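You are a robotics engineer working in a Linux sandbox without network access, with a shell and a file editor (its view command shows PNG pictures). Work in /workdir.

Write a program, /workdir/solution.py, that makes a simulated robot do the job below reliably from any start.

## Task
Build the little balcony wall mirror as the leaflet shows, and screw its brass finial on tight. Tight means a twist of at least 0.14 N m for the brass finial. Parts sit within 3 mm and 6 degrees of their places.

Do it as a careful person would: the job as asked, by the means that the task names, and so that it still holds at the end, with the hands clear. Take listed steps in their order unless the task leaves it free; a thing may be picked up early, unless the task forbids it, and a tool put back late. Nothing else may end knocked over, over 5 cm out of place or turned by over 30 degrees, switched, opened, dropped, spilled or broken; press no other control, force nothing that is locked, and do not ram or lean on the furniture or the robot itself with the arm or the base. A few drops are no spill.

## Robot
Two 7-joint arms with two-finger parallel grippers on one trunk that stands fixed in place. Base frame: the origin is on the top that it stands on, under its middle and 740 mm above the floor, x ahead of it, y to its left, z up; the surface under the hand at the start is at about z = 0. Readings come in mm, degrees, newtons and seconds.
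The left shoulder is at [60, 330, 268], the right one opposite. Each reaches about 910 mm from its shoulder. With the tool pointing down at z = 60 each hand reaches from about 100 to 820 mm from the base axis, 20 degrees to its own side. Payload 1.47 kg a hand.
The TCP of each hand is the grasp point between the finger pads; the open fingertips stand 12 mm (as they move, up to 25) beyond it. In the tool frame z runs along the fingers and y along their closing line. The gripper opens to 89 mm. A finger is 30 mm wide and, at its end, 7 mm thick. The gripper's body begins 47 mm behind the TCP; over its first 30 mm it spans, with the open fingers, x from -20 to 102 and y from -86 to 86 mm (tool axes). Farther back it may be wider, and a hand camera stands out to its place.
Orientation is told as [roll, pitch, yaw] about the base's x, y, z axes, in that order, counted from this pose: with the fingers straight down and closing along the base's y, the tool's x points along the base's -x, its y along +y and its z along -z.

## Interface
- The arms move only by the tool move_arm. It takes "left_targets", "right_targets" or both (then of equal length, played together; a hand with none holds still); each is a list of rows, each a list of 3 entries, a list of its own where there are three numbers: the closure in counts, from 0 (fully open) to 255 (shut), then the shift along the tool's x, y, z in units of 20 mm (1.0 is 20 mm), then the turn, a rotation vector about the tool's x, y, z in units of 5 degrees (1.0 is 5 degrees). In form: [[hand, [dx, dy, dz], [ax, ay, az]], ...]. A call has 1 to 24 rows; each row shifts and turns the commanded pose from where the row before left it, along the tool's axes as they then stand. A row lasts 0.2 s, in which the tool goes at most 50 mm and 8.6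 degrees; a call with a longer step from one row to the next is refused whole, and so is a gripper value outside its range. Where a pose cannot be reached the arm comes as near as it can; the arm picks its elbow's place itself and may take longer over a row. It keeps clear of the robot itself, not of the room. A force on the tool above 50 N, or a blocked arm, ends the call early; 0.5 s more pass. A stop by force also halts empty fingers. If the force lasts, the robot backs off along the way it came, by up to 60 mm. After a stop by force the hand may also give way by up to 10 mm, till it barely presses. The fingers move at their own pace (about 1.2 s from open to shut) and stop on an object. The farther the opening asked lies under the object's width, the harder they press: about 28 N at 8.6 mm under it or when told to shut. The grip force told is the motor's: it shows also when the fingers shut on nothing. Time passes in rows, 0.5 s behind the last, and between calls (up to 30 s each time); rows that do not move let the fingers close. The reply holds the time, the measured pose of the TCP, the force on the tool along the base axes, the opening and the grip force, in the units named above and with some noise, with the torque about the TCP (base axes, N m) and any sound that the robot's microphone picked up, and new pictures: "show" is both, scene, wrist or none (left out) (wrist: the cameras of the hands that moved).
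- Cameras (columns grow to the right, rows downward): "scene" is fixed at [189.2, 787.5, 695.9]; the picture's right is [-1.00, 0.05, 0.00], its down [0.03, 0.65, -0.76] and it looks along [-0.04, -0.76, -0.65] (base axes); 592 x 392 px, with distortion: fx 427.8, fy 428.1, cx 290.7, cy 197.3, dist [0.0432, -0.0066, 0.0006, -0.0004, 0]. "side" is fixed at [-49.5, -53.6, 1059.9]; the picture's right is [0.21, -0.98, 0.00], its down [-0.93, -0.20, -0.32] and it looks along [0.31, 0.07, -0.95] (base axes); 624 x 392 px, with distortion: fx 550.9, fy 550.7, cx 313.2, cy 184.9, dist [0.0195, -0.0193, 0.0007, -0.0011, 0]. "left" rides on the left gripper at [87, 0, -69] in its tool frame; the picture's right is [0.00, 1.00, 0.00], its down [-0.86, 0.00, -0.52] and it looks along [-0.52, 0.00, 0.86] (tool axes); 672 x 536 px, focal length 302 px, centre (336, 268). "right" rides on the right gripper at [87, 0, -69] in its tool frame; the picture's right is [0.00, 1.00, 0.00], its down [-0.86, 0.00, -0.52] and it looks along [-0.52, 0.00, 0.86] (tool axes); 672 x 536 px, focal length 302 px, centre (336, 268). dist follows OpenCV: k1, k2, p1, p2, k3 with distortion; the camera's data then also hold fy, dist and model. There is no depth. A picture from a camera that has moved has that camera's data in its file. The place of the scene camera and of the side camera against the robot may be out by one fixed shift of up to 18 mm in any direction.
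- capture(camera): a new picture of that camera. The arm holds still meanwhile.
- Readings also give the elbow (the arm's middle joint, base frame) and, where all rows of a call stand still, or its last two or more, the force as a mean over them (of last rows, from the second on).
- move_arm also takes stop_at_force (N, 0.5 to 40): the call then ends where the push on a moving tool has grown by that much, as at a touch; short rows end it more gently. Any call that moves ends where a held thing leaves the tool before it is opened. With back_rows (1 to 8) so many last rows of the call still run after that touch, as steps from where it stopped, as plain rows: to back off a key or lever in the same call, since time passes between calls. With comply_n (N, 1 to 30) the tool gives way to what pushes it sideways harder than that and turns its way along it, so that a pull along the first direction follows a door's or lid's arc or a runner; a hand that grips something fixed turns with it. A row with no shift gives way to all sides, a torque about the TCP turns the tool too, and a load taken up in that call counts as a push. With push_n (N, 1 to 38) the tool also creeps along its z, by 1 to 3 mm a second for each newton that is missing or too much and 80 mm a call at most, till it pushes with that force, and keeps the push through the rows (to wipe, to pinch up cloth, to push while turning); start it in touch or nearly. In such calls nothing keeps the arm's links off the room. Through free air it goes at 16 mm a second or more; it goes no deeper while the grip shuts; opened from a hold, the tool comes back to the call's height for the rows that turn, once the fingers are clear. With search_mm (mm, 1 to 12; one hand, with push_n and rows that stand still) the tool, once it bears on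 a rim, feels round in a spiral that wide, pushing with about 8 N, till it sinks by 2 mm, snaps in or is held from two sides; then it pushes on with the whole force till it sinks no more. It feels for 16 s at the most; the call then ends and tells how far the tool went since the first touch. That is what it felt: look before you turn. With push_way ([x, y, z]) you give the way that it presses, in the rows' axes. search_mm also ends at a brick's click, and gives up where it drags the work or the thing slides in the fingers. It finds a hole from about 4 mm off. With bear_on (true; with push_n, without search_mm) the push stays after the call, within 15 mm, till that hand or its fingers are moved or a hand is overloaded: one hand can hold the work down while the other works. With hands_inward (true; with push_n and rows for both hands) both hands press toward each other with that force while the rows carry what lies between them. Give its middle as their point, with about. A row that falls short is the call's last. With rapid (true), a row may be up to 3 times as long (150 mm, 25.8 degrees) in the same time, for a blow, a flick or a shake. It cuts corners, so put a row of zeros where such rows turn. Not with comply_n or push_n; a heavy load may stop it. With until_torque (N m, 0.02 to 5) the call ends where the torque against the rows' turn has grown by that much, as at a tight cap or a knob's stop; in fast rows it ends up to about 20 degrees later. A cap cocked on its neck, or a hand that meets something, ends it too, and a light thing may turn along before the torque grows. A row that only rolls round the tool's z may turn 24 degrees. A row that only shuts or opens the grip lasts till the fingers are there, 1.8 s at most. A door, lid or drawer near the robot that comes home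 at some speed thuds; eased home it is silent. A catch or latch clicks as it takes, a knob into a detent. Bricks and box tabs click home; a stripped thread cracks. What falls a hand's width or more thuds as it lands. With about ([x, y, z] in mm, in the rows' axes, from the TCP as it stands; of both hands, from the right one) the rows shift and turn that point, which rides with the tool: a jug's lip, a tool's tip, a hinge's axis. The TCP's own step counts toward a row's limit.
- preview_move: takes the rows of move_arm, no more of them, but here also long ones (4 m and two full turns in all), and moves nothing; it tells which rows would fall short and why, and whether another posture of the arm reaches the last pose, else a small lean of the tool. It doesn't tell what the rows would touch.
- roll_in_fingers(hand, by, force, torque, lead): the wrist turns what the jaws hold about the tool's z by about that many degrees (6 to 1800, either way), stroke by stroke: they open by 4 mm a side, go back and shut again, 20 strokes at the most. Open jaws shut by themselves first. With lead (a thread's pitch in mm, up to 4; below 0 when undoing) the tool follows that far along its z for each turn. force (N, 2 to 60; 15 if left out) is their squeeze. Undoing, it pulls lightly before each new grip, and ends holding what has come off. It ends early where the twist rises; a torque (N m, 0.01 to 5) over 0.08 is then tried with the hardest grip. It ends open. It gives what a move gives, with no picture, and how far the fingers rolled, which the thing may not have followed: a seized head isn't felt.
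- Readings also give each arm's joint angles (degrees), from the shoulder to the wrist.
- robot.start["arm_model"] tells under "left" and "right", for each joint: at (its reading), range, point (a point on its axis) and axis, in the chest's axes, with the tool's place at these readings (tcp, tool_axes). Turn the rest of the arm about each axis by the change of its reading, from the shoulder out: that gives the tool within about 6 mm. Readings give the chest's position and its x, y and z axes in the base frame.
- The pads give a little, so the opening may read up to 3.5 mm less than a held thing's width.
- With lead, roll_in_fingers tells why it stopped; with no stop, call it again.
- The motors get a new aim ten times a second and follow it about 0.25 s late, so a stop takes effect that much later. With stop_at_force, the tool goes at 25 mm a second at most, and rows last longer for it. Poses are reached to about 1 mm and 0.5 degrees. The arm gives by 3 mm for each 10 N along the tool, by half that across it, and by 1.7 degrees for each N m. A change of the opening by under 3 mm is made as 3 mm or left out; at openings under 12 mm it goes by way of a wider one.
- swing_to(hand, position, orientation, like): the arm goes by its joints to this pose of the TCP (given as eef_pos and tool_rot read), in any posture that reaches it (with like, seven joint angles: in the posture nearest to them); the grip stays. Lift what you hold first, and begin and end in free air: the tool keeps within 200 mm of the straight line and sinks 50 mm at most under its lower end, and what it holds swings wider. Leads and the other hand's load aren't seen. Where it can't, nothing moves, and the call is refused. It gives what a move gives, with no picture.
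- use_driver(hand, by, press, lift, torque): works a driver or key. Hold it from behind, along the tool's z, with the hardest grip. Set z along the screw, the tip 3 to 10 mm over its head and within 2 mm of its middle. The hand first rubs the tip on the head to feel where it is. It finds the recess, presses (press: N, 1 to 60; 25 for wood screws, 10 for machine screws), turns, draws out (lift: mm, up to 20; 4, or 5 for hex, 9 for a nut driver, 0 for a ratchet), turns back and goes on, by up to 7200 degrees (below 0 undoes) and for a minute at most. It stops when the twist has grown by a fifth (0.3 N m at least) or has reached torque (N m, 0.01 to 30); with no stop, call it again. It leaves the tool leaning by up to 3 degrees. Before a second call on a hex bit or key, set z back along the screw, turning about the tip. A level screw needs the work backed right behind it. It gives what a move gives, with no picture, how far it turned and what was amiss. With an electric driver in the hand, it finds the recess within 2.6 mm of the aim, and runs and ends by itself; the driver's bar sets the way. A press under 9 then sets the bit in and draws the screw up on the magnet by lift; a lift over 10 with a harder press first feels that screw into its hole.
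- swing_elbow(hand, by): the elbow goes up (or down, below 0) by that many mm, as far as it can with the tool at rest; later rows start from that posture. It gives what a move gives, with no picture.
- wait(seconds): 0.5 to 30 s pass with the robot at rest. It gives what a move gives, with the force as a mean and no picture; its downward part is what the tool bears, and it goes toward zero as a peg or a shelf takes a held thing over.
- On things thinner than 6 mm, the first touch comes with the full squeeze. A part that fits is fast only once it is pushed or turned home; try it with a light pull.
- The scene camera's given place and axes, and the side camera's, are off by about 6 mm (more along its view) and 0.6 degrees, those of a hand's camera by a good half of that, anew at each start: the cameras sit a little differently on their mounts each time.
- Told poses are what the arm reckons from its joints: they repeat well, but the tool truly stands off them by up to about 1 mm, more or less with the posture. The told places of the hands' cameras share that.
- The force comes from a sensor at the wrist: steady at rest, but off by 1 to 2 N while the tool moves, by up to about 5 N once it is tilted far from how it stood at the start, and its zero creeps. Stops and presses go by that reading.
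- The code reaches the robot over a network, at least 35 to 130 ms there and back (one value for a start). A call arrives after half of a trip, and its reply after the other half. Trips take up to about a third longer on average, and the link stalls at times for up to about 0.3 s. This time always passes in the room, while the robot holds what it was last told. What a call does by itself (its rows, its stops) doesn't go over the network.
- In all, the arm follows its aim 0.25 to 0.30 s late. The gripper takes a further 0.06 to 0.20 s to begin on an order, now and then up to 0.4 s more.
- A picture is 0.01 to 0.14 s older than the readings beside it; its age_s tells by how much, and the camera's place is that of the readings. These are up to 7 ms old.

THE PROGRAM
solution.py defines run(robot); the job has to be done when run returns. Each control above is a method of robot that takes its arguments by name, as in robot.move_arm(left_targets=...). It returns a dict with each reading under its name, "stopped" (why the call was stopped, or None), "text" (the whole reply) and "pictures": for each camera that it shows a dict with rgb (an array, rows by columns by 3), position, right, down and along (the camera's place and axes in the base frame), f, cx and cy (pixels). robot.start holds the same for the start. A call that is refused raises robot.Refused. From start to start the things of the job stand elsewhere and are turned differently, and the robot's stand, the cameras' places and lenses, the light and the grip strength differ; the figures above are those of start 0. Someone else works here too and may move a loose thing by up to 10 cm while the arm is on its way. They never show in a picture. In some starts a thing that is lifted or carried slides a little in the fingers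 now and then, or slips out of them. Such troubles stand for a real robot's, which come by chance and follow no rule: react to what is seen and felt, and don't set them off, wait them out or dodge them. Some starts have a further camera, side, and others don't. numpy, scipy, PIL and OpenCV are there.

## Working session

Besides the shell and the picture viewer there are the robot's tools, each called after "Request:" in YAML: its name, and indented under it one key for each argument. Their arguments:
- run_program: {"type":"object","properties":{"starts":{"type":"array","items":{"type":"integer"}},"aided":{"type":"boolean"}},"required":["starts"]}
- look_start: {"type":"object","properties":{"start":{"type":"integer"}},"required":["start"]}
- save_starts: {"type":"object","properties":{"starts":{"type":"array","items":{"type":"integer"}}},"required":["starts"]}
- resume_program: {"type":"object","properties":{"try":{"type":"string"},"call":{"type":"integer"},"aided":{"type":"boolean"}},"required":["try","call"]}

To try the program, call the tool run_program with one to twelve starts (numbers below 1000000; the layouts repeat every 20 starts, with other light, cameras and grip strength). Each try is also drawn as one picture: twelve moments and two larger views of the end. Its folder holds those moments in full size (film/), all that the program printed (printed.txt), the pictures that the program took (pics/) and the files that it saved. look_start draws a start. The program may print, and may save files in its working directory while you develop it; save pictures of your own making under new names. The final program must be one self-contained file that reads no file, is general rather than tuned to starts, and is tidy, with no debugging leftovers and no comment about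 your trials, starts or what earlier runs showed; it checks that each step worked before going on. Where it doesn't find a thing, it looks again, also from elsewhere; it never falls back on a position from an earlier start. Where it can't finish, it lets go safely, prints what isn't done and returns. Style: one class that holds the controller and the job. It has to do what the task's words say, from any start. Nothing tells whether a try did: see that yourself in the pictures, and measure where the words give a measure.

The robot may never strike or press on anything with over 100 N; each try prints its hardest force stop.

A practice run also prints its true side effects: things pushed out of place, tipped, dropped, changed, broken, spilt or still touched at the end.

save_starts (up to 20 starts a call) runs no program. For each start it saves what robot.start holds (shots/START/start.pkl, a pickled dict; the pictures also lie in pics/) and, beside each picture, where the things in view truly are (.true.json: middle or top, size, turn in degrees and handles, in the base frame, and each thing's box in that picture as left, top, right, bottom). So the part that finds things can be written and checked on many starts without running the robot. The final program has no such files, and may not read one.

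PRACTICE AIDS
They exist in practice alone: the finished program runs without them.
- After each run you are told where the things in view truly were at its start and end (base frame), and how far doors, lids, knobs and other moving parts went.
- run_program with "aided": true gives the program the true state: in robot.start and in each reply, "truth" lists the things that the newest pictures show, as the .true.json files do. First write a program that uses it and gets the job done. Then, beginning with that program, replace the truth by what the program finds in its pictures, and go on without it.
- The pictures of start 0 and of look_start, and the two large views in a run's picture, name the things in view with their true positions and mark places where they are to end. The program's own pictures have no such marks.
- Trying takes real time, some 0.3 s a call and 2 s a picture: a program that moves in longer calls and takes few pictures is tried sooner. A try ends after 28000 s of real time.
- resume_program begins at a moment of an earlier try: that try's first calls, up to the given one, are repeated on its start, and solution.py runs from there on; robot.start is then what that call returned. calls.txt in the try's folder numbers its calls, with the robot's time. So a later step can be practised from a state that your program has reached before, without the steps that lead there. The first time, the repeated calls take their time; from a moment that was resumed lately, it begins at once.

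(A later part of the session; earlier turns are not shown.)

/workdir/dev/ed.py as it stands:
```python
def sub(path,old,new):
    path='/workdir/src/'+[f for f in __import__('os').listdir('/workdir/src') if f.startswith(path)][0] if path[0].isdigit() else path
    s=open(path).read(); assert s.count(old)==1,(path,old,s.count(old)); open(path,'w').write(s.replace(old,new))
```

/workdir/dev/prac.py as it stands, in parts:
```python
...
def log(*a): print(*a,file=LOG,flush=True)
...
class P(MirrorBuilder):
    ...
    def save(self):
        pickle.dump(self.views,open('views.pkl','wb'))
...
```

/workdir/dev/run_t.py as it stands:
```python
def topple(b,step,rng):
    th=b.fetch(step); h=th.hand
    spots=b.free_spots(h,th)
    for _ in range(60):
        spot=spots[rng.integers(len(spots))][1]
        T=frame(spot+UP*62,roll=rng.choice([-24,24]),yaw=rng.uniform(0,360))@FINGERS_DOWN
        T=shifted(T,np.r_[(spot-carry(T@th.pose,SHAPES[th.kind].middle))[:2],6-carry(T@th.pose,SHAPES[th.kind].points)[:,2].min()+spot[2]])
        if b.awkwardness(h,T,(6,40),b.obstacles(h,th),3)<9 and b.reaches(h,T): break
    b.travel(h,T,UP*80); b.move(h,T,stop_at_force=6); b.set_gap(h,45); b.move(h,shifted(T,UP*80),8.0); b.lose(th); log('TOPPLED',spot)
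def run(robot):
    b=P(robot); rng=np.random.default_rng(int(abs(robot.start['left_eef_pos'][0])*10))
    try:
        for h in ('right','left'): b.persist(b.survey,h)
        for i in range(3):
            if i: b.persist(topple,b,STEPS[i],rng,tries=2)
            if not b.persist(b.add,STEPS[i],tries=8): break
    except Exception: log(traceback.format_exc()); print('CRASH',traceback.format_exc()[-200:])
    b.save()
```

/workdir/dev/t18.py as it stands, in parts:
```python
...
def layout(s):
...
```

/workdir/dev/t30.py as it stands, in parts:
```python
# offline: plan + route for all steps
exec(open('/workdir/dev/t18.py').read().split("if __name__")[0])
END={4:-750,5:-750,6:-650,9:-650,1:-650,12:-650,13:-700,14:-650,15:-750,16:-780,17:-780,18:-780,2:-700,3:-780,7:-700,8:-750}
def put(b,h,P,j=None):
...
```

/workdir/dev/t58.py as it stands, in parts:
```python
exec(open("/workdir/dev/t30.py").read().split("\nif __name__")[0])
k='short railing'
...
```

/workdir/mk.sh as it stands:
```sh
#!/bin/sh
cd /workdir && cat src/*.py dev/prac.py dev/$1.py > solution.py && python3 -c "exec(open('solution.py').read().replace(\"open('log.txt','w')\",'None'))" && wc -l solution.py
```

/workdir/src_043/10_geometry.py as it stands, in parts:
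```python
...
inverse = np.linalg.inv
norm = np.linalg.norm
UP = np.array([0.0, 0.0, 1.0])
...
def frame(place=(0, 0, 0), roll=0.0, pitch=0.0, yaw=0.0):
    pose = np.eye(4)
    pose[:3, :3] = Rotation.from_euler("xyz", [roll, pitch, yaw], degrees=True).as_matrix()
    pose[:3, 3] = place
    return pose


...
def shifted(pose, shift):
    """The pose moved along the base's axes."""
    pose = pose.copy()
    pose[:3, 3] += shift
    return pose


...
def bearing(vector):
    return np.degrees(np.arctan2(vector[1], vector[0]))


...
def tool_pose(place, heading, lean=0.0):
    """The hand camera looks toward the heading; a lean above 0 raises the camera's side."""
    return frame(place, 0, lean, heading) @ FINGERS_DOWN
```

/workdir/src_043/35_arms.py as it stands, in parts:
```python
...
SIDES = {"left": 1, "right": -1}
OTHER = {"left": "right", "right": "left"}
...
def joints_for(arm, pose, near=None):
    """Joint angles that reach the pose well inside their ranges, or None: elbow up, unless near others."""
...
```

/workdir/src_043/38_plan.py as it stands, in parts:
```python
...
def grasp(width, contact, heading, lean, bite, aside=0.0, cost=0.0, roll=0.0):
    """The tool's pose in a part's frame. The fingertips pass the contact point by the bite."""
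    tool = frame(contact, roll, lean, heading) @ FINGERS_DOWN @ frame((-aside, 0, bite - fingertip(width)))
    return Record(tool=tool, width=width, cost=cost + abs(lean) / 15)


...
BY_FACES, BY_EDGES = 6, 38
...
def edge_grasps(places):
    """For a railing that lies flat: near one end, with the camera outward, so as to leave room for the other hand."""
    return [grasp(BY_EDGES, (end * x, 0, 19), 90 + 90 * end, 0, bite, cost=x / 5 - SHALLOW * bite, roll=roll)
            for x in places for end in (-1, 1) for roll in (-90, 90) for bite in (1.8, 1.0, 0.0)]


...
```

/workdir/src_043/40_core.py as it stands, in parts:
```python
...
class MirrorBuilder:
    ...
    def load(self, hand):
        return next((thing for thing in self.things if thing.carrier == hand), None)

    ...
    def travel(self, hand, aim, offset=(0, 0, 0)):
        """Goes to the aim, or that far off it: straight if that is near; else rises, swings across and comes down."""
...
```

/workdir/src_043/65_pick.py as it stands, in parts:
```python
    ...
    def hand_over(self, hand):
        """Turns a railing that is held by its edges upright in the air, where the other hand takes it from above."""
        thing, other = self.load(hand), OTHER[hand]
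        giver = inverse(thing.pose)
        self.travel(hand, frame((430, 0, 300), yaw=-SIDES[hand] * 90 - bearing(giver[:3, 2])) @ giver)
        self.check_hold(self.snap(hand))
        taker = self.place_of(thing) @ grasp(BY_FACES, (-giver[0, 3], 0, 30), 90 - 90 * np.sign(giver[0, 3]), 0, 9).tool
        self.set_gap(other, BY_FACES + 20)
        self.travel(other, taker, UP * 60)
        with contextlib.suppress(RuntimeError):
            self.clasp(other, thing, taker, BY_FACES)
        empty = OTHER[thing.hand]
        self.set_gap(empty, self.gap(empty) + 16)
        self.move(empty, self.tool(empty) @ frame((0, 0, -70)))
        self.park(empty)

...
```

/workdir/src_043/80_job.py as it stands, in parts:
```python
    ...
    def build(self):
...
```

Request:
resume_program:
  try: "043_start66"
  call: 117
  aided: true

```text
start 66: the program ran to its end; ended at 225 s after 26 calls; force stops 0; side effects: jh side1 is still touched; picture: runs/045_start66/film.png
truly, at the start (base frame, mm): mirror wall sill middle [233.0, 60.0, 88.0], turned -156.0 degrees; short railing middle [264.0, 485.0, 24.0], turned -90.0 degrees; short railing middle [264.0, 389.0, 24.0], turned -90.0 degrees; long railing middle [324.0, 436.0, 24.0], turned -90.0 degrees; turned pillar middle [211.0, 477.0, 66.0], turned -90.0 degrees; turned pillar middle [211.0, 397.0, 66.0], turned -90.0 degrees; red canopy middle [299.0, -150.0, 16.0], turned -90.0 degrees; white dome middle [204.0, -105.0, 19.0], turned -90.0 degrees; brass finial middle [116.0, -88.0, 10.0], turned -7.0 degrees; balcony mirror leaflet middle [520.0, -133.0, 133.0], turned -89.0 degrees; canopy tray middle [260.0, -150.0, 7.0], turned -90.0 degrees
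truly, at the end (base frame, mm): mirror wall sill middle [233.0, 61.0, 88.0], turned -155.0 degrees; short railing middle [429.0, -7.0, 318.0], turned 171.0 degrees; short railing middle [291.0, 93.0, 30.0], turned -66.0 degrees; long railing middle [324.0, 436.0, 24.0], turned -90.0 degrees; turned pillar middle [211.0, 477.0, 66.0], turned -90.0 degrees; turned pillar middle [210.0, 397.0, 66.0], turned -90.0 degrees; red canopy middle [299.0, -150.0, 16.0], turned -90.0 degrees; white dome middle [204.0, -105.0, 19.0], turned -90.0 degrees; brass finial middle [116.0, -88.0, 10.0], turned -7.0 degrees; balcony mirror leaflet middle [514.0, -147.0, 133.0], turned -88.0 degrees; canopy tray middle [260.0, -150.0, 7.0], turned -90.0 degrees
[[], []]
186.7 [-2.1, -2.9, 1.1, 144.0, 24.2, 47.2, -63.3] [[([520.0, -133.0, 133.0], -89.0)], [([520.0, -133.0, 133.0], -89.0)]]
189.2 [13.7, -5.6, -10.3, 144.4, 48.2, 57.4, 2.3] [[([520.0, -133.0, 133.0], -89.0)], [([520.0, -133.0, 133.0], -89.0)]]
191.7 [22.8, -7.7, -14.9, 144.5, 72.4, 68.1, 67.4] [[([520.0, -133.0, 133.0], -89.0)], [([520.0, -133.0, 133.0], -89.0)]]
194.2 [38.0, -10.5, -25.2, 145.0, 96.2, 77.6, 133.3] [[([520.0, -133.0, 133.0], -89.0)], [([520.0, -133.0, 133.0], -89.0)]]
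201.7 [1.7, -0.4, -7.4, 143.5, -0.6, 37.2, -128.0] [[], []]
209.2 [37.8, -10.6, -25.0, 145.1, 96.3, 77.5, 133.4] [[([514.0, -147.0, 133.0], -88.0)], [([514.0, -147.0, 133.0], -88.0)]]
216.7 [2.2, -0.4, -7.9, 143.5, -0.7, 37.1, -127.7] [[], []]
224.2 [37.2, -10.6, -24.5, 145.1, 96.2, 77.5, 133.5] [[([514.0, -147.0, 133.0], -88.0)], [([514.0, -147.0, 133.0], -88.0)]]
```

```bash
cd /workdir; python3 - <<'E'
import pickle,glob,numpy as np,re
order=['short railing','short railing','long railing','turned pillar','turned pillar','red canopy','white dome','brass finial']
for f in sorted(glob.glob('/workdir/runs/0[34]*/views.pkl')):
  r=f.split('/')[-2]
  if r<'036': continue
  V=pickle.load(open(f,'rb')) or {}; last={}
  L=open(f.replace('views.pkl','log.txt')).read()
  st={int(a):int(b) for a,b in re.findall(r'STASH (\d) call (\d+)',L)}
  for n,d in V.items():
    for x in d['truth'] or []:
        k=x['name']
        if k in('red canopy','white dome','brass finial','mirror wall sill'):
            lim=st.get(order.index(k),1e9) if k in order else st.get(7,1e9)
            if k in last and n<=lim and np.linalg.norm(np.subtract(x['centre'],last[k][1]))>(2.5 if k in order else 6): print(r,k,last[k][0],n,d['hand'],last[k][1],x['centre'],[i for i in st if st[i]<n][-1:])
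            last[k]=(n,x['centre'])
E
```

```text
036_start12 brass finial 229 236 right [203.0, -95.0, 15.0] [197.0, -97.0, 13.0] [5]
036_start16 brass finial 318 325 right [225.0, -402.0, 15.0] [222.0, -403.0, 15.0] [5]
038_start43 mirror wall sill 388 399 left [288.0, -113.0, 88.0] [324.0, 35.0, 46.0] [0]
039_start43 brass finial 238 245 right [257.0, -361.0, 15.0] [263.0, -364.0, 13.0] [5]
039_start57 brass finial 227 234 right [213.0, -360.0, 15.0] [213.0, -353.0, 13.0] [5]
040_start63 brass finial 241 248 right [257.0, -361.0, 15.0] [263.0, -364.0, 13.0] [5]
```

```bash
cd /workdir; cat > /tmp/e.py <<'E'
exec(open('/workdir/dev/ed.py').read())
sub('65','''        self.travel(hand, frame((430, 0, 300), yaw=-SIDES[hand] * 90 - bearing(giver[:3, 2])) @ giver)
''','''        level = frame((400, 0, 340), yaw=-SIDES[hand] * 90 - bearing(giver[:3, 2])) @ giver
        self.travel(hand, tool_pose((380, SIDES[hand] * 220, 360), bearing(-level[:3, 0])))
        self.travel(hand, level)
''')
E
python3 /tmp/e.py; cat > dev/t60.py <<'E'
exec(open("/workdir/dev/t30.py").read().split("\nif __name__")[0])
b=layout(6); b.table_end=-650
for x0,z0 in ((430,300),(400,340),(430,340),(410,320)):
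  out=[]
  for k,xs in (('short railing',(25,)),('long railing',(30,70))):
    for g in [g for g in edge_grasps(xs)][::3]:
      for hand in SIDES:
        other=OTHER[hand]; giver=g.tool
        level = frame((x0, 0, z0), yaw=-SIDES[hand] * 90 - bearing(giver[:3, 2])) @ giver
        mid=tool_pose((380, SIDES[hand] * 220, 360), bearing(-level[:3, 0]))
        taker = level@inverse(giver) @ grasp(BY_FACES, (-giver[0, 3], 0, 30), 90 - 90 * np.sign(giver[0, 3]), 0, 9).tool
        J=[joints_for(b.arms[hand],mid),joints_for(b.arms[hand],level),joints_for(b.arms[other],taker),joints_for(b.arms[other],shifted(taker,UP*60))]
        out.append(''.join('.X'[j is None] for j in J)+('' if J[0] is None or J[1] is None else '%.0f'%abs(J[0]-J[1])[6]))
  print(x0,z0,' '.join(out))
E
python3 dev/t60.py
```

```text
430 300 ....291 ....65 ....65 ....291 ....291 ....65 ....65 ....291 ....290 ....64 ....64 ....290 ....290 ....64 ....64 ....290 ....290 ....63 ....63 ....290 ....290 ....63 ....63 ....290
400 340 ....297 ....59 ....59 ....297 ....297 ....59 ....59 ....297 ....297 ....59 ....59 ....297 ....297 ....59 ....59 ....297 ....298 ....58 ....58 ....298 ....298 ....58 ....58 ....298
430 340 ....297 ....59 ....59 ....297 ....297 ....59 ....59 ....297 ....297 ....59 ....59 ....297 ....297 ....59 ....59 ....297 ....297 ....58 ....58 ....297 ....297 ....58 ....58 ....297
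410 320 ....294 ....62 ....62 ....294 ....294 ....62 ....62 ....294 ....294 ....62 ....62 ....293 ....294 ....62 ....62 ....293 ....294 ....61 ....61 ....294 ....294 ....61 ....61 ....294
```

```bash
cd /workdir; sed -i 's/for x0,z0 in .*/for x0,z0 in ((400,380),(400,400),(420,400)):/; s/220, 360)/220, 420)/' dev/t60.py; python3 dev/t60.py | cut -c1-120; sed -i 's/frame((400, 0, 340), yaw=-SIDES/frame((400, 0, 380), yaw=-SIDES/; s/SIDES\[hand\] \* 220, 360), bearing/SIDES[hand] * 220, 420), bearing/' src/65_pick.py; sed -n '/def hand_over/,/def fetch/p' src/65_pick.py
```

```text
400 380 ....304 ....53 ....53 ....304 ....304 ....53 ....53 ....304 ....304 ....53 ....53 ....304 ....304 ....53 ....53 
400 400 ....1 ....50 ....50 ....1 ....1 ....50 ....50 ....1 ....1 ....50 ....50 ....1 ....1 ....50 ....50 ....1 ...X2 ..
420 400 ....307 ....50 ....50 ....307 ....307 ....50 ....50 ....307 ...X1 ....50 ....50 ...X1 ...X1 ....50 ....50 ...X1 
    def hand_over(self, hand):
        """Turns a railing that is held by its edges upright in the air, where the other hand takes it from above."""
        thing, other = self.load(hand), OTHER[hand]
        giver = inverse(thing.pose)
        level = frame((400, 0, 380), yaw=-SIDES[hand] * 90 - bearing(giver[:3, 2])) @ giver
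        self.travel(hand, tool_pose((380, SIDES[hand] * 220, 420), bearing(-level[:3, 0])))
        self.travel(hand, level)
        self.check_hold(self.snap(hand))
        taker = self.place_of(thing) @ grasp(BY_FACES, (-giver[0, 3], 0, 30), 90 - 90 * np.sign(giver[0, 3]), 0, 9).tool
        self.set_gap(other, BY_FACES + 20)
        self.travel(other, taker, UP * 60)
        with contextlib.suppress(RuntimeError):
            self.clasp(other, thing, taker, BY_FACES)
        empty = OTHER[thing.hand]
        self.set_gap(empty, self.gap(empty) + 16)
        self.move(empty, self.tool(empty) @ frame((0, 0, -70)))
        self.park(empty)

    def fetch(self, step):
```

```bash
cd /workdir; cat > dev/run_m.py <<'E'
exec_topple=True
E
sed -n '1,/TOPPLED/p' dev/run_t.py > dev/run_m.py; cat >> dev/run_m.py <<'E'
class M(P):
    done=()
    def add(self,step):
        i=self.steps_done
        if i in (1,2) and i not in self.done:
            self.done+=(i,); topple(self,step,self.rng)
        super().add(step)
def run(robot):
    b=M(robot); b.rng=np.random.default_rng(int(abs(robot.start['left_eef_pos'][0])*10))
    try: b.build()
    except Exception: log(traceback.format_exc()); print('CRASH',traceback.format_exc()[-200:])
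    b.save()
E
./mk.sh run_m; awk 'length>120{print FILENAME": "FNR}' src/*.py
```

```text
2031 solution.py
```

Request:
run_program:
  starts: [72,73,74,75,76,77,78,79,66,81]
  aided: true

```text
start 72: the program ran to its end; ended at 977 s after 796 calls; force stops 0; side effects: none; picture: runs/046_start72/film.png
truly, at the start (base frame, mm): mirror wall sill middle [249.0, 175.0, 88.0], turned 37.0 degrees; short railing middle [261.0, 455.0, 24.0], turned -98.0 degrees; short railing middle [247.0, 360.0, 24.0], turned -98.0 degrees; long railing middle [313.0, 399.0, 24.0], turned -98.0 degrees; turned pillar middle [207.0, 455.0, 66.0], turned -98.0 degrees; turned pillar middle [196.0, 376.0, 66.0], turned -98.0 degrees; red canopy middle [283.0, -98.0, 16.0], turned 87.0 degrees; white dome middle [42.0, -166.0, 14.0], turned 2.0 degrees; brass finial middle [203.0, -95.0, 15.0], turned -132.0 degrees; balcony mirror leaflet middle [517.0, -166.0, 133.0], turned -100.0 degrees; canopy tray middle [266.0, -117.0, 7.0], turned -92.0 degrees
truly, at the end (base frame, mm): mirror wall sill middle [248.0, 172.0, 88.0], turned 37.0 degrees; short railing middle [198.0, 129.0, 30.0], turned 126.0 degrees; short railing middle [304.0, 208.0, 30.0], turned 126.0 degrees; long railing middle [265.0, 149.0, 30.0], turned 37.0 degrees; turned pillar middle [289.0, 194.0, 68.0], turned -140.0 degrees; turned pillar middle [215.0, 140.0, 68.0], turned -132.0 degrees; red canopy middle [245.0, 176.0, 129.0], turned 36.0 degrees; white dome middle [241.0, 182.0, 154.0], turned 167.0 degrees; brass finial middle [241.0, 181.0, 183.0], turned 121.0 degrees
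The mirror is built and its finial is tight.

start 73: the program ran to its end; ended at 925 s after 721 calls; force stops 0; side effects: none; picture: runs/046_start73/film.png
truly, at the start (base frame, mm): mirror wall sill middle [313.0, 100.0, 88.0], turned 93.0 degrees; short railing middle [259.0, 397.0, 24.0], turned -69.0 degrees; short railing middle [293.0, 308.0, 24.0], turned -69.0 degrees; long railing middle [332.0, 374.0, 24.0], turned -69.0 degrees; turned pillar middle [212.0, 371.0, 66.0], turned -69.0 degrees; turned pillar middle [240.0, 296.0, 66.0], turned -69.0 degrees; red canopy middle [329.0, -201.0, 16.0], turned -88.0 degrees; white dome middle [233.0, -158.0, 19.0], turned -88.0 degrees; brass finial middle [130.0, -155.0, 10.0], turned -165.0 degrees; railing tray middle [280.0, 354.0, 8.0], turned -69.0 degrees; balcony mirror leaflet middle [540.0, -247.0, 133.0], turned -90.0 degrees; canopy tray middle [290.0, -202.0, 7.0], turned -88.0 degrees
truly, at the end (base frame, mm): mirror wall sill middle [313.0, 93.0, 88.0], turned 91.0 degrees; short railing middle [317.0, 159.0, 30.0], turned -179.0 degrees; short railing middle [320.0, 28.0, 30.0], turned -179.0 degrees; long railing middle [343.0, 94.0, 30.0], turned -89.0 degrees; turned pillar middle [319.0, 139.0, 68.0], turned -23.0 degrees; turned pillar middle [321.0, 48.0, 68.0], turned -113.0 degrees; red canopy middle [309.0, 93.0, 129.0], turned 91.0 degrees; white dome middle [302.0, 94.0, 154.0], turned 51.0 degrees; brass finial middle [302.0, 93.0, 183.0], turned 163.0 degrees
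The mirror is built and its finial is tight.

start 74: the program ran to its end; ended at 1088 s after 844 calls; force stops 0; side effects: none; picture: runs/046_start74/film.png
truly, at the start (base frame, mm): mirror wall sill middle [264.0, 148.0, 88.0], turned 177.0 degrees; short railing middle [292.0, 470.0, 24.0], turned -76.0 degrees; short railing middle [315.0, 377.0, 24.0], turned -76.0 degrees; long railing middle [362.0, 438.0, 24.0], turned -76.0 degrees; turned pillar middle [243.0, 450.0, 66.0], turned -76.0 degrees; turned pillar middle [262.0, 372.0, 66.0], turned -76.0 degrees; red canopy middle [349.0, -150.0, 16.0], turned -90.0 degrees; white dome middle [183.0, -199.0, 14.0], turned 40.0 degrees; brass finial middle [118.0, -157.0, 10.0], turned -84.0 degrees; canopy tray middle [310.0, -150.0, 7.0], turned -90.0 degrees; balcony mirror leaflet middle [573.0, -202.0, 133.0], turned -78.0 degrees
truly, at the end (base frame, mm): mirror wall sill middle [266.0, 152.0, 88.0], turned 177.0 degrees; short railing middle [200.0, 161.0, 30.0], turned -93.0 degrees; short railing middle [332.0, 153.0, 30.0], turned -93.0 degrees; long railing middle [267.0, 181.0, 30.0], turned 177.0 degrees; turned pillar middle [312.0, 157.0, 68.0], turned 134.0 degrees; turned pillar middle [221.0, 162.0, 68.0], turned -149.0 degrees; red canopy middle [265.0, 148.0, 129.0], turned 176.0 degrees; white dome middle [265.0, 141.0, 154.0], turned 58.0 degrees; brass finial middle [265.0, 141.0, 183.0], turned 135.0 degrees
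The mirror is built and its finial is tight.

start 75: the program ran to its end; ended at 443 s after 214 calls; force stops 0; side effects: none; picture: runs/046_start75/film.png
truly, at the start (base frame, mm): mirror wall sill middle [351.0, 3.0, 88.0], turned 81.0 degrees; short railing middle [262.0, 346.0, 24.0], turned -80.0 degrees; short railing middle [279.0, 251.0, 24.0], turned -80.0 degrees; long railing middle [330.0, 309.0, 24.0], turned -80.0 degrees; turned pillar middle [212.0, 329.0, 66.0], turned -80.0 degrees; turned pillar middle [226.0, 250.0, 66.0], turned -80.0 degrees; red canopy middle [345.0, -282.0, 16.0], turned -89.0 degrees; white dome middle [240.0, -220.0, 19.0], turned 110.0 degrees; brass finial middle [136.0, -210.0, 10.0], turned 33.0 degrees; railing tray middle [276.0, 300.0, 8.0], turned -80.0 degrees; balcony mirror leaflet middle [539.0, -270.0, 133.0], turned -86.0 degrees; canopy tray middle [306.0, -283.0, 7.0], turned -89.0 degrees
truly, at the end (base frame, mm): mirror wall sill middle [351.0, 3.0, 88.0], turned 81.0 degrees; short railing middle [264.0, -42.0, 19.0], turned 123.0 degrees; short railing middle [346.0, -63.0, 30.0], turned 171.0 degrees; long railing middle [329.0, 309.0, 24.0], turned -80.0 degrees; turned pillar middle [211.0, 328.0, 66.0], turned -80.0 degrees; turned pillar middle [225.0, 250.0, 66.0], turned -80.0 degrees; red canopy middle [345.0, -282.0, 16.0], turned -89.0 degrees; white dome middle [240.0, -220.0, 19.0], turned 110.0 degrees; brass finial middle [136.0, -210.0, 10.0], turned 33.0 degrees
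Setback: the left hand finds no way to the seat of the short railing.
Setback: the left hand finds no way to the seat of the short railing.
Setback: the left hand is stopped on its way.
Setback: there is no way to take the short railing.
Setback: there is no way to take the short railing.
Setback: there is no way to take the short railing.
Setback: there is no way to take the short railing.
Setback: there is no way to take the short railing.
Setback: there is no way to take the short railing.
Setback: there is no way to take the short railing.
Setback: there is no way to take the short railing.
Setback: there is no way to take the short railing.
Setback: there is no way to take the short railing.
Setback: there is no way to take the short railing.
Setback: there is no way to take the short railing.
Not done: short railing, long railing, pillar, pillar, canopy, dome, finial

start 76: the program ran to its end; ended at 1510 s after 1192 calls; force stops 0; side effects: none; picture: runs/046_start76/film.png
truly, at the start (base frame, mm): mirror wall sill middle [242.0, -163.0, 88.0], turned -52.0 degrees; short railing middle [286.0, 144.0, 24.0], turned -97.0 degrees; short railing middle [275.0, 48.0, 24.0], turned -97.0 degrees; long railing middle [340.0, 89.0, 24.0], turned -97.0 degrees; turned pillar middle [232.0, 142.0, 66.0], turned -97.0 degrees; turned pillar middle [223.0, 63.0, 66.0], turned -97.0 degrees; red canopy middle [344.0, -412.0, 16.0], turned -89.0 degrees; white dome middle [89.0, -458.0, 14.0], turned 5.0 degrees; brass finial middle [225.0, -402.0, 15.0], turned -74.0 degrees; balcony mirror leaflet middle [576.0, -456.0, 133.0], turned -99.0 degrees; canopy tray middle [305.0, -413.0, 7.0], turned -89.0 degrees; railing tray middle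 [285.0, 95.0, 8.0], turned -97.0 degrees
truly, at the end (base frame, mm): mirror wall sill middle [240.0, -161.0, 88.0], turned -53.0 degrees; short railing middle [276.0, -217.0, 30.0], turned 37.0 degrees; short railing middle [197.0, -112.0, 30.0], turned 37.0 degrees; long railing middle [217.0, -179.0, 30.0], turned -53.0 degrees; turned pillar middle [262.0, -202.0, 68.0], turned -57.0 degrees; turned pillar middle [207.0, -129.0, 68.0], turned -139.0 degrees; red canopy middle [244.0, -159.0, 129.0], turned -53.0 degrees; white dome middle [250.0, -155.0, 154.0], turned 169.0 degrees; brass finial middle [249.0, -155.0, 183.0], turned -67.0 degrees; balcony mirror leaflet middle [576.0, -456.0, 133.0], turned -99.0 degrees
Setback: the left hand falls short.
Setback: the left hand falls short.
Setback: the left hand finds no way to the seat of the short railing.
Setback: the left hand is stopped on its way.
Setback: the right hand is stopped on its way.
Setback: the left hand is stopped on its way.
The mirror is built and its finial is tight.

start 77: the program ran to its end; ended at 1017 s after 537 calls; force stops 0; side effects: none; picture: runs/046_start77/film.png
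truly, at the start (base frame, mm): mirror wall sill middle [264.0, -62.0, 88.0], turned 73.0 degrees; short railing middle [305.0, 238.0, 24.0], turned -114.0 degrees; short railing middle [267.0, 150.0, 24.0], turned -114.0 degrees; long railing middle [341.0, 170.0, 24.0], turned -114.0 degrees; turned pillar middle [253.0, 252.0, 66.0], turned -114.0 degrees; turned pillar middle [221.0, 179.0, 66.0], turned -114.0 degrees; red canopy middle [329.0, -329.0, 16.0], turned -80.0 degrees; white dome middle [216.0, -291.0, 19.0], turned 154.0 degrees; brass finial middle [213.0, -360.0, 15.0], turned 154.0 degrees; balcony mirror leaflet middle [558.0, -313.0, 133.0], turned -91.0 degrees; canopy tray middle [291.0, -336.0, 7.0], turned -80.0 degrees; railing tray middle [290.0, 192.0, 8.0], turned -114.0 degrees
truly, at the end (base frame, mm): mirror wall sill middle [265.0, -63.0, 88.0], turned 74.0 degrees; short railing middle [257.0, -23.0, 52.0], turned -17.0 degrees; short railing middle [251.0, -128.0, 30.0], turned 164.0 degrees; long railing middle [341.0, 170.0, 24.0], turned -114.0 degrees; turned pillar middle [253.0, 252.0, 66.0], turned -114.0 degrees; turned pillar middle [221.0, 179.0, 66.0], turned -114.0 degrees; red canopy middle [329.0, -329.0, 16.0], turned -80.0 degrees; white dome middle [216.0, -291.0, 19.0], turned 154.0 degrees; brass finial middle [213.0, -360.0, 15.0], turned 154.0 degrees
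Setback: the left hand is stopped on its way.
Setback: the short railing is nowhere to be seen.
Setback: the short railing is nowhere to be seen.
Setback: the short railing is nowhere to be seen.
Setback: the short railing is nowhere to be seen.
Setback: the short railing is nowhere to be seen.
Setback: the short railing is nowhere to be seen.
Setback: the short railing is nowhere to be seen.
Setback: the short railing is nowhere to be seen.
Setback: the short railing is nowhere to be seen.
Setback: the short railing is nowhere to be seen.
Setback: the short railing is nowhere to be seen.
Not done: short railing, long railing, pillar, pillar, canopy, dome, finial

start 78: the program ran to its end; ended at 917 s after 748 calls; force stops 0; side effects: none; picture: runs/046_start78/film.png
truly, at the start (base frame, mm): mirror wall sill middle [321.0, -28.0, 88.0], turned 107.0 degrees; short railing middle [317.0, 323.0, 24.0], turned -115.0 degrees; short railing middle [276.0, 236.0, 24.0], turned -115.0 degrees; long railing middle [351.0, 254.0, 24.0], turned -115.0 degrees; turned pillar middle [266.0, 338.0, 66.0], turned -115.0 degrees; turned pillar middle [231.0, 266.0, 66.0], turned -115.0 degrees; red canopy middle [344.0, -322.0, 16.0], turned -87.0 degrees; white dome middle [247.0, -342.0, 19.0], turned -99.0 degrees; brass finial middle [143.0, -246.0, 10.0], turned -43.0 degrees; railing tray middle [301.0, 277.0, 8.0], turned -115.0 degrees; balcony mirror leaflet middle [593.0, -268.0, 133.0], turned -91.0 degrees; canopy tray middle [305.0, -324.0, 7.0], turned -87.0 degrees
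truly, at the end (base frame, mm): mirror wall sill middle [323.0, -30.0, 88.0], turned 108.0 degrees; short railing middle [307.0, 35.0, 30.0], turned -162.0 degrees; short railing middle [348.0, -91.0, 30.0], turned -162.0 degrees; long railing middle [350.0, -21.0, 30.0], turned -72.0 degrees; turned pillar middle [343.0, -71.0, 68.0], turned 49.0 degrees; turned pillar middle [315.0, 16.0, 68.0], turned -103.0 degrees; red canopy middle [319.0, -31.0, 129.0], turned 108.0 degrees; white dome middle [312.0, -33.0, 154.0], turned -108.0 degrees
The mirror is built and its finial is tight.

start 79: the program ran to its end; ended at 652 s after 527 calls; force stops 0; side effects: jh dome is still touched; picture: runs/046_start79/film.png
truly, at the start (base frame, mm): mirror wall sill middle [259.0, -15.0, 88.0], turned 107.0 degrees; short railing middle [318.0, 351.0, 24.0], turned -101.0 degrees; short railing middle [300.0, 257.0, 24.0], turned -101.0 degrees; long railing middle [368.0, 292.0, 24.0], turned -101.0 degrees; turned pillar middle [264.0, 353.0, 66.0], turned -101.0 degrees; turned pillar middle [249.0, 275.0, 66.0], turned -101.0 degrees; red canopy middle [322.0, -270.0, 16.0], turned -88.0 degrees; white dome middle [216.0, -244.0, 19.0], turned 178.0 degrees; brass finial middle [96.0, -204.0, 10.0], turned -60.0 degrees; balcony mirror leaflet middle [554.0, -220.0, 133.0], turned -103.0 degrees; railing tray middle [314.0, 303.0, 8.0], turned -101.0 degrees; canopy tray middle [283.0, -271.0, 7.0], turned -88.0 degrees
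truly, at the end (base frame, mm): mirror wall sill middle [260.0, -13.0, 88.0], turned 107.0 degrees; short railing middle [245.0, 52.0, 30.0], turned -163.0 degrees; short railing middle [284.0, -74.0, 30.0], turned -163.0 degrees; long railing middle [287.0, -4.0, 30.0], turned 107.0 degrees; turned pillar middle [253.0, 33.0, 68.0], turned 121.0 degrees; turned pillar middle [280.0, -55.0, 68.0], turned 75.0 degrees; red canopy middle [256.0, -14.0, 129.0], turned 107.0 degrees; white dome middle [216.0, -244.0, 162.0], turned 178.0 degrees; brass finial middle [96.0, -204.0, 10.0], turned -60.0 degrees; canopy tray middle [283.0, -271.0, 7.0], turned -88.0 degrees; balcony mirror leaflet middle [554.0, -220.0, 133.0], turned -103.0 degrees
Setback: the left hand falls short.
Setback: the left hand falls short.
Setback: the left hand falls short.
Setback: the left hand falls short.
Setback: the left hand falls short.
Setback: the left hand falls short.
Setback: the left hand falls short.
Setback: the left hand falls short.
Setback: the left hand falls short.
Setback: the left hand falls short.
Setback: the left hand falls short.
Setback: the left hand falls short.
Setback: the left hand falls short.
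Setback: the left hand falls short.
Setback: the left hand falls short.
Setback: the left hand falls short.
Setback: the left hand falls short.
Setback: the left hand falls short.
Not done: dome, finial

start 66: the program ran to its end; ended at 2328 s after 1942 calls; force stops 0; side effects: none; picture: runs/046_start66/film.png
truly, at the start (base frame, mm): mirror wall sill middle [233.0, 60.0, 88.0], turned -156.0 degrees; short railing middle [264.0, 485.0, 24.0], turned -90.0 degrees; short railing middle [264.0, 389.0, 24.0], turned -90.0 degrees; long railing middle [324.0, 436.0, 24.0], turned -90.0 degrees; turned pillar middle [211.0, 477.0, 66.0], turned -90.0 degrees; turned pillar middle [211.0, 397.0, 66.0], turned -90.0 degrees; red canopy middle [299.0, -150.0, 16.0], turned -90.0 degrees; white dome middle [204.0, -105.0, 19.0], turned -90.0 degrees; brass finial middle [116.0, -88.0, 10.0], turned -7.0 degrees; balcony mirror leaflet middle [520.0, -133.0, 133.0], turned -89.0 degrees; canopy tray middle [260.0, -150.0, 7.0], turned -90.0 degrees
truly, at the end (base frame, mm): 
Setback: the left hand is stopped on its way.
Setback: the left hand is stopped on its way.
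Setback: the long railing does not go into its slot.
Setback: the long railing does not go into its slot.
Setback: the long railing does not go into its slot.
Setback: the long railing does not go into its slot.
Setback: the long railing does not go into its slot.
Setback: the long railing does not go into its slot.
Setback: the long railing does not go into its slot.
Setback: the long railing does not go into its slot.
Setback: the long railing lies in the fingers in no known way.
Setback: the long railing does not go into its slot.
Not done: long railing, pillar, pillar, canopy, dome, finial

start 81: the program ran to its end; ended at 1075 s after 842 calls; force stops 0; side effects: none; picture: runs/046_start81/film.png
truly, at the start (base frame, mm): mirror wall sill middle [255.0, 125.0, 88.0], turned 40.0 degrees; short railing middle [311.0, 471.0, 24.0], turned -90.0 degrees; short railing middle [311.0, 375.0, 24.0], turned -90.0 degrees; long railing middle [371.0, 423.0, 24.0], turned -90.0 degrees; turned pillar middle [258.0, 463.0, 66.0], turned -90.0 degrees; turned pillar middle [258.0, 383.0, 66.0], turned -90.0 degrees; red canopy middle [349.0, -150.0, 16.0], turned -90.0 degrees; white dome middle [242.0, -87.0, 19.0], turned 47.0 degrees; brass finial middle [122.0, -172.0, 10.0], turned 62.0 degrees; balcony mirror leaflet middle [536.0, -101.0, 133.0], turned -87.0 degrees; railing tray middle [316.0, 423.0, 8.0], turned -90.0 degrees; canopy tray middle [310.0, -150.0, 7.0], turned -90.0 degrees
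truly, at the end (base frame, mm): mirror wall sill middle [259.0, 125.0, 88.0], turned 39.0 degrees; short railing middle [314.0, 163.0, 30.0], turned 129.0 degrees; short railing middle [211.0, 80.0, 30.0], turned 129.0 degrees; long railing middle [277.0, 102.0, 30.0], turned -141.0 degrees; turned pillar middle [228.0, 91.0, 68.0], turned -18.0 degrees; turned pillar middle [299.0, 149.0, 68.0], turned 54.0 degrees; red canopy middle [257.0, 128.0, 129.0], turned 39.0 degrees; white dome middle [253.0, 134.0, 154.0], turned -170.0 degrees; brass finial middle [252.0, 134.0, 183.0], turned -116.0 degrees
Setback: the short railing does not go into its slot.
The mirror is built and its finial is tight.
```

```bash
cd /workdir; f(){ sed -n "/$2/,\$p" runs/046_start$1/log.txt | cut -c1-${4:-200} | grep -v "^PRESS\|sill True\|leads_on False" | sed 's/ leal:[^ ]* .*sils:[^ ]*//' | head -$3; }; f 79 "STEP 6" 30 330; tail -5 runs/046_start79/log.txt | cut -c1-330
```

```text
==== STEP 6 dome t545
plan right seat dome [ 216.7 -244.3    5.4] y6.0 t0.2 10.4s 4 previews cost 13.2 tool [ 209.9 -245.    32.4] hd -174 lean -10 local [ 6.8  0.  27.1]
plan left seat dome [ 216.7 -244.3    5.4] y6.0 t0.2 5.3s 6 previews cost 10.8 tool [ 216.7 -244.3   31. ] hd -189 lean 0 local [ 0.   0.  25.6]
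#438 review left 0.1s: domd:0.89 finf:0.95
#441 review left 0.3s: domd:0.86 finf:0.87
#448 hold dome m0.60 s1.00 m0.61 s1.00  [0.1, 0.7, 0.3, 0.1, 0.2, -0.0] gap 50.3
   #451 t587 move_arm {} -> [ 215.9 -244.1  163.8] F [ 0.1 -1.   0. ] gap 50.3 | None | left hand out of reach, approached as far as the arm can: row 4 (row 4: the arm would meet the other arm; short by 25.0 mm and 0.0 degrees)
SETBACK #451 RuntimeError: the left hand falls short | add add add insert line_up travel move play
   #452 t589 move_arm {'stop_at_force': 10} -> [ 215.9 -244.1  173.8] F [ 0.1 -0.8  0. ] gap 50.3 | None | left hand out of reach, approached as far as the arm can: row 3 (row 3: the arm would meet the other arm; short by 5.0 mm and 0.0 degrees)
==== STEP 6 dome t589
   #455 t591 move_arm {} -> [ 215.9 -244.1  173.7] F [ 0.  -0.8 -0.1] gap 50.3 | None | left hand out of reach, approached as far as the arm can: row 1 (row 1: the arm would meet the other arm; short by 25.0 mm and 0.0 degrees)
SETBACK #455 RuntimeError: the left hand falls short | add add add insert line_up travel move play
   #456 t592 move_arm {'stop_at_force': 10} -> [ 215.9 -244.1  173.7] F [ 0.1 -0.7  0. ] gap 50.3 | None | left hand out of reach, approached as far as the arm can: row 1 (row 1: the arm would meet the other arm; short by 5.0 mm and 0.0 degrees)
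==== STEP 6 dome t592
#457 hold dome m0.55 s1.00 m0.59 s1.00  [0.0, -0.0, 0.1, 0.0, 0.3, -0.0] gap 50.3
leads_on True [420.2  80.1   0.2] y45.0 t0.8 1.2s
   #460 t594 move_arm {} -> [ 215.9 -244.1  173.7] F [ 0.1 -0.7  0.1] gap 50.3 | None | left hand out of reach, approached as far as the arm can: row 1 (row 1: the arm would meet the other arm; short by 21.0 mm and 0.0 degrees)
SETBACK #460 RuntimeError: the left hand falls short | add add add fetch set_aside travel move play
   #461 t595 move_arm {'stop_at_force': 10} -> [ 215.9 -244.1  173.7] F [ 0.2 -0.9 -0.1] gap 50.3 | None | left hand out of reach, approached as far as the arm can: row 1 (row 1: the arm would meet the other arm; short by 5.0 mm and 0.0 degrees)
==== STEP 6 dome t595
#462 hold dome m0.56 s1.00 m0.59 s1.00  [-0.0, 0.0, 0.0, 0.0, 0.0, -0.0] gap 50.3
leads_on True [419.8  79.9   0.2] y-135.0 t0.8 1.1s
   #465 t598 move_arm {} -> [ 215.9 -244.1  173.7] F [ 0.1 -0.8  0. ] gap 50.3 | None | left hand out of reach, approached as far as the arm can: row 1 (row 1: the arm would meet the other arm; short by 21.0 mm and 0.0 degrees)
SETBACK #465 RuntimeError: the left hand falls short | add add add fetch set_aside travel move play
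   #466 t599 move_arm {'stop_at_force': 10} -> [ 215.9 -244.1  173.7] F [ 0.1 -0.8 -0.1] gap 50.3 | None | left hand out of reach, approached as far as the arm can: row 1 (row 1: the arm would meet the other arm; short by 5.0 mm and 0.0 degrees)
==== STEP 6 dome t599
#467 hold dome m0.56 s1.00 m0.60 s1.00  [-0.0, -0.0, -0.0, 0.0, -0.0, -0.0] gap 50.3
leads_on True [419.9  79.8   0.2] y-105.0 t0.8 1.1s
   #470 t602 move_arm {} -> [ 215.9 -244.1  173.7] F [ 0.  -0.8  0. ] gap 50.3 | None | left hand out of reach, approached as far as the arm can: row 1 (row 1: the arm would meet the other arm; short by 21.0 mm and 0.0 degrees)
SETBACK #470 RuntimeError: the left hand falls short | add add add fetch set_aside travel move play
SETBACK #524 RuntimeError: the left hand falls short | park travel move play
   #525 t649 move_arm {'stop_at_force': 10} -> [ 215.9 -244.1  173.7] F [-0.2 -1.  -0.2] gap 50.3 | None | left hand out of reach, approached as far as the arm can: row 1 (row 1: the arm would meet the other arm; short by 5.0 mm and 0.0 degrees)
   #526 t651 move_arm {} -> [ 215.9 -244.1  173.7] F [-0.2 -1.  -0.1] gap 50.3 | None | left hand out of reach, approached as far as the arm can: row 1 (row 1: the arm would meet the other arm; short by 20.0 mm and 0.0 degrees)
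SETBACK #526 RuntimeError: the left hand falls short | park travel move play
   #527 t652 move_arm {'stop_at_force': 10} -> [ 215.9 -244.1  173.7] F [ 0.  -1.  -0.1] gap 50.3 | None | left hand out of reach, approached as far as the arm can: row 1 (row 1: the arm would meet the other arm; short by 5.0 mm and 0.0 degrees)
```

View /workdir/runs/046_start79/film.png

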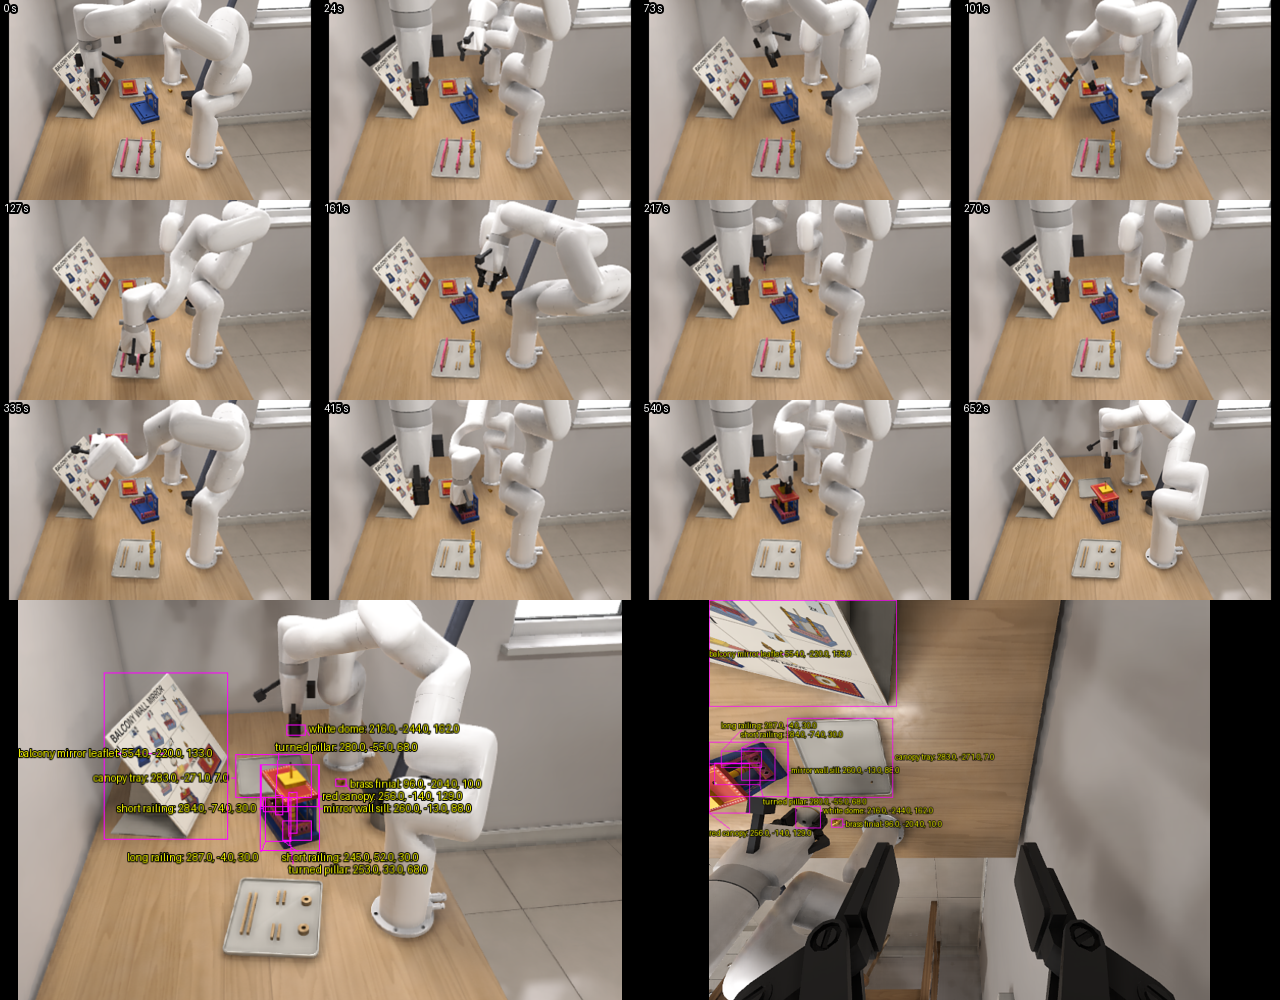

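```bash
cd /workdir; f(){ sed -n "/$2/,\$p" runs/046_start$1/log.txt | cut -c1-${4:-200} | grep -v "^PRESS\|sill True\|leads_on False\|seat .*None" | sed 's/ leal:[^ ]* .*sils:[^ ]*//; s/ pilp.*//' | head -$3; }; echo --- 75; f 75 "STASH 1\|SETBACK\|TOPPLED" 36 230; echo --- 77; f 77 "SETBACK\|TOPPLED" 22 230
```

```text
--- 75
SETBACK #50 RuntimeError: the left hand finds no way to the seat of the short railing | add add add insert line_up
==== STEP 0 short railing t98
#55 SHOW short railing m0.76 s0.75 [0.9, 0.4, 1.2, -0.1, 0.1, -0.1]
SETBACK #57 RuntimeError: the left hand finds no way to the seat of the short railing | add add add insert line_up
==== STEP 0 short railing t112
#61 SHOW short railing m0.75 s0.75 [-0.5, 0.2, -0.3, -0.0, -0.0, -0.1]
#64 hold short railing m0.83 s1.00 m0.90 s1.00  [-0.0, -0.7, -0.2, -0.0, -0.8, 0.1] gap 6.1
leads_on True [180.   0.   0.] y60.4 t0.2 0.0s
#73 review left 1.0s: canc:0.97 lonr:0.65 shor:0.95 shor:0.97
plan left seat short railing [180.4   0.7  -0.6] y60.7 t0.2 0.1s 4 previews cost 2.5 tool [175.5  -7.9  45.1] hd 61 lean 0 local [-10.    0.   45.7]
#80 review left 1.4s: canc:0.97 lonr:0.65(e5,1,0) shor:0.96 shor:0.95
#83 review left 0.7s: canc:0.97 lonr:0.65(e5,1,0) shor:1.00 shor:0.95
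#90 hold short railing m0.82 s1.00 m0.85 s1.00  [0.3, -0.2, -0.1, 0.0, -0.1, 0.3] gap 6.1
   #94 t157 swing_to {} -> [305.8 -56.9 212. ] F [ 1.   1.9 -0.4] gap 0.0 | stopped (left hand): the held thing left the tool; the commanded pose is now the measured one | heard: thud
SETBACK #94 RuntimeError: the left hand is stopped on its way | add add add insert line_up travel swing
==== STEP 0 short railing t161
plan left seat short railing [279.  250.7   5.5] y-79.8 t0.1 1.0s 4 previews cost 13.7 tool [273.8 279.4  50.6] hd -260 lean 15 local [-29.1   0.   45.1]
plan right seat short railing [279.  250.7   5.5] y-79.8 t0.1 1.0s 6 previews cost 14.8 tool [273.8 279.4  50.6] hd -260 lean 15 local [-29.1   0.   45.1]
#108 review left 1.6s: canc:0.97 lonr:0.64 shor:0.99
#111 review left 1.4s: canc:0.97 lonr:0.66 shor:0.97
#118 hold short railing m0.95 s1.00 m0.95 s1.00  [-0.2, -0.5, -0.3, 0.0, -0.1, -0.2] gap 6.1
#125 hold short railing m0.92 s1.00 m0.95 s1.00  [-0.6, 0.0, 0.2, 0.0, 0.5, -0.1] gap 6.1
#128 hold short railing m0.93 s1.00 m0.95 s1.00  [-0.0, -0.0, -0.0, -0.0, -0.1, 0.0] gap 6.1
#136 hold short railing m0.93 s1.00 m0.95 s1.00  [-0.0, -0.0, 0.1, -0.0, 0.1, 0.0] gap 6.1
#140 SEAT short railing True m0.97 s1.00 [0.0, -0.1, -0.6, 0.0, -0.0, -0.0, 0.1]
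plan right land short railing [263.9 -41.4   0.3] y123.6 t0.0 0.4s 0 previews None
plan left land short railing [263.9 -41.4   0.3] y123.6 t0.0 0.4s 0 previews None
SETBACK #145 RuntimeError: there is no way to take the short railing | add topple fetch choose
STASH 1 call 146
==== STEP 1 short railing t227
plan right land short railing [263.5 -41.5   0.4] y123.3 t0.0 0.4s 0 previews None
plan left land short railing [263.5 -41.5   0.4] y123.3 t0.0 0.3s 0 previews None
SETBACK #151 RuntimeError: there is no way to take the short railing | add add add fetch choose
==== STEP 1 short railing t246
plan right land short railing [263.5 -41.6   0.8] y123.9 t0.0 0.3s 0 previews None
plan left land short railing [263.5 -41.6   0.8] y123.9 t0.0 0.3s 0 previews None
--- 77
TOPPLED [300. 550.   0.]
STASH 1 call 93
==== STEP 1 short railing t133
plan left land short railing [308.  553.3   2.6] y126.8 t90.0 0.6s 4 previews cost 25.2 tool [277.8 561.9  26.7] hd -53 lean 0 local [ 25.  -24.1  19. ]
plan right land short railing [308.  553.3   2.6] y126.8 t90.0 0.4s 0 previews None
#109 review left 1.1s: canc:1.00 lonr:0.94 shor:0.86
#112 review left 0.8s: canc:1.00 lonr:0.94 shor:0.93
#119 hold short railing m0.83 s1.00 m0.83 s1.00  [-0.5, -0.2, -0.3, -0.0, -0.0, -0.3] gap 38.1
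#119 HANDOVER left
   REFUSED swing_to it found no way there; nothing moved
   #121 t176 swing_to {} -> [326.2  62.7 383.7] F [0.1 1.1 0.7] gap 0.0 | stopped (left hand): the held thing left the tool; the commanded pose is now the measured one | heard: thud
SETBACK #121 RuntimeError: the left hand is stopped on its way | add add add fetch hand_over hand_over travel swing swing
==== STEP 1 short railing t176
SETBACK #157 RuntimeError: the short railing is nowhere to be seen | add add add fetch locate
==== STEP 1 short railing t248
SETBACK #196 RuntimeError: the short railing is nowhere to be seen | add add add fetch locate
==== STEP 1 short railing t320
SETBACK #234 RuntimeError: the short railing is nowhere to be seen | add add add fetch locate
==== STEP 1 short railing t398
SETBACK #272 RuntimeError: the short railing is nowhere to be seen | add add add fetch locate
==== STEP 1 short railing t477
SETBACK #310 RuntimeError: the short railing is nowhere to be seen | add add add fetch locate
```

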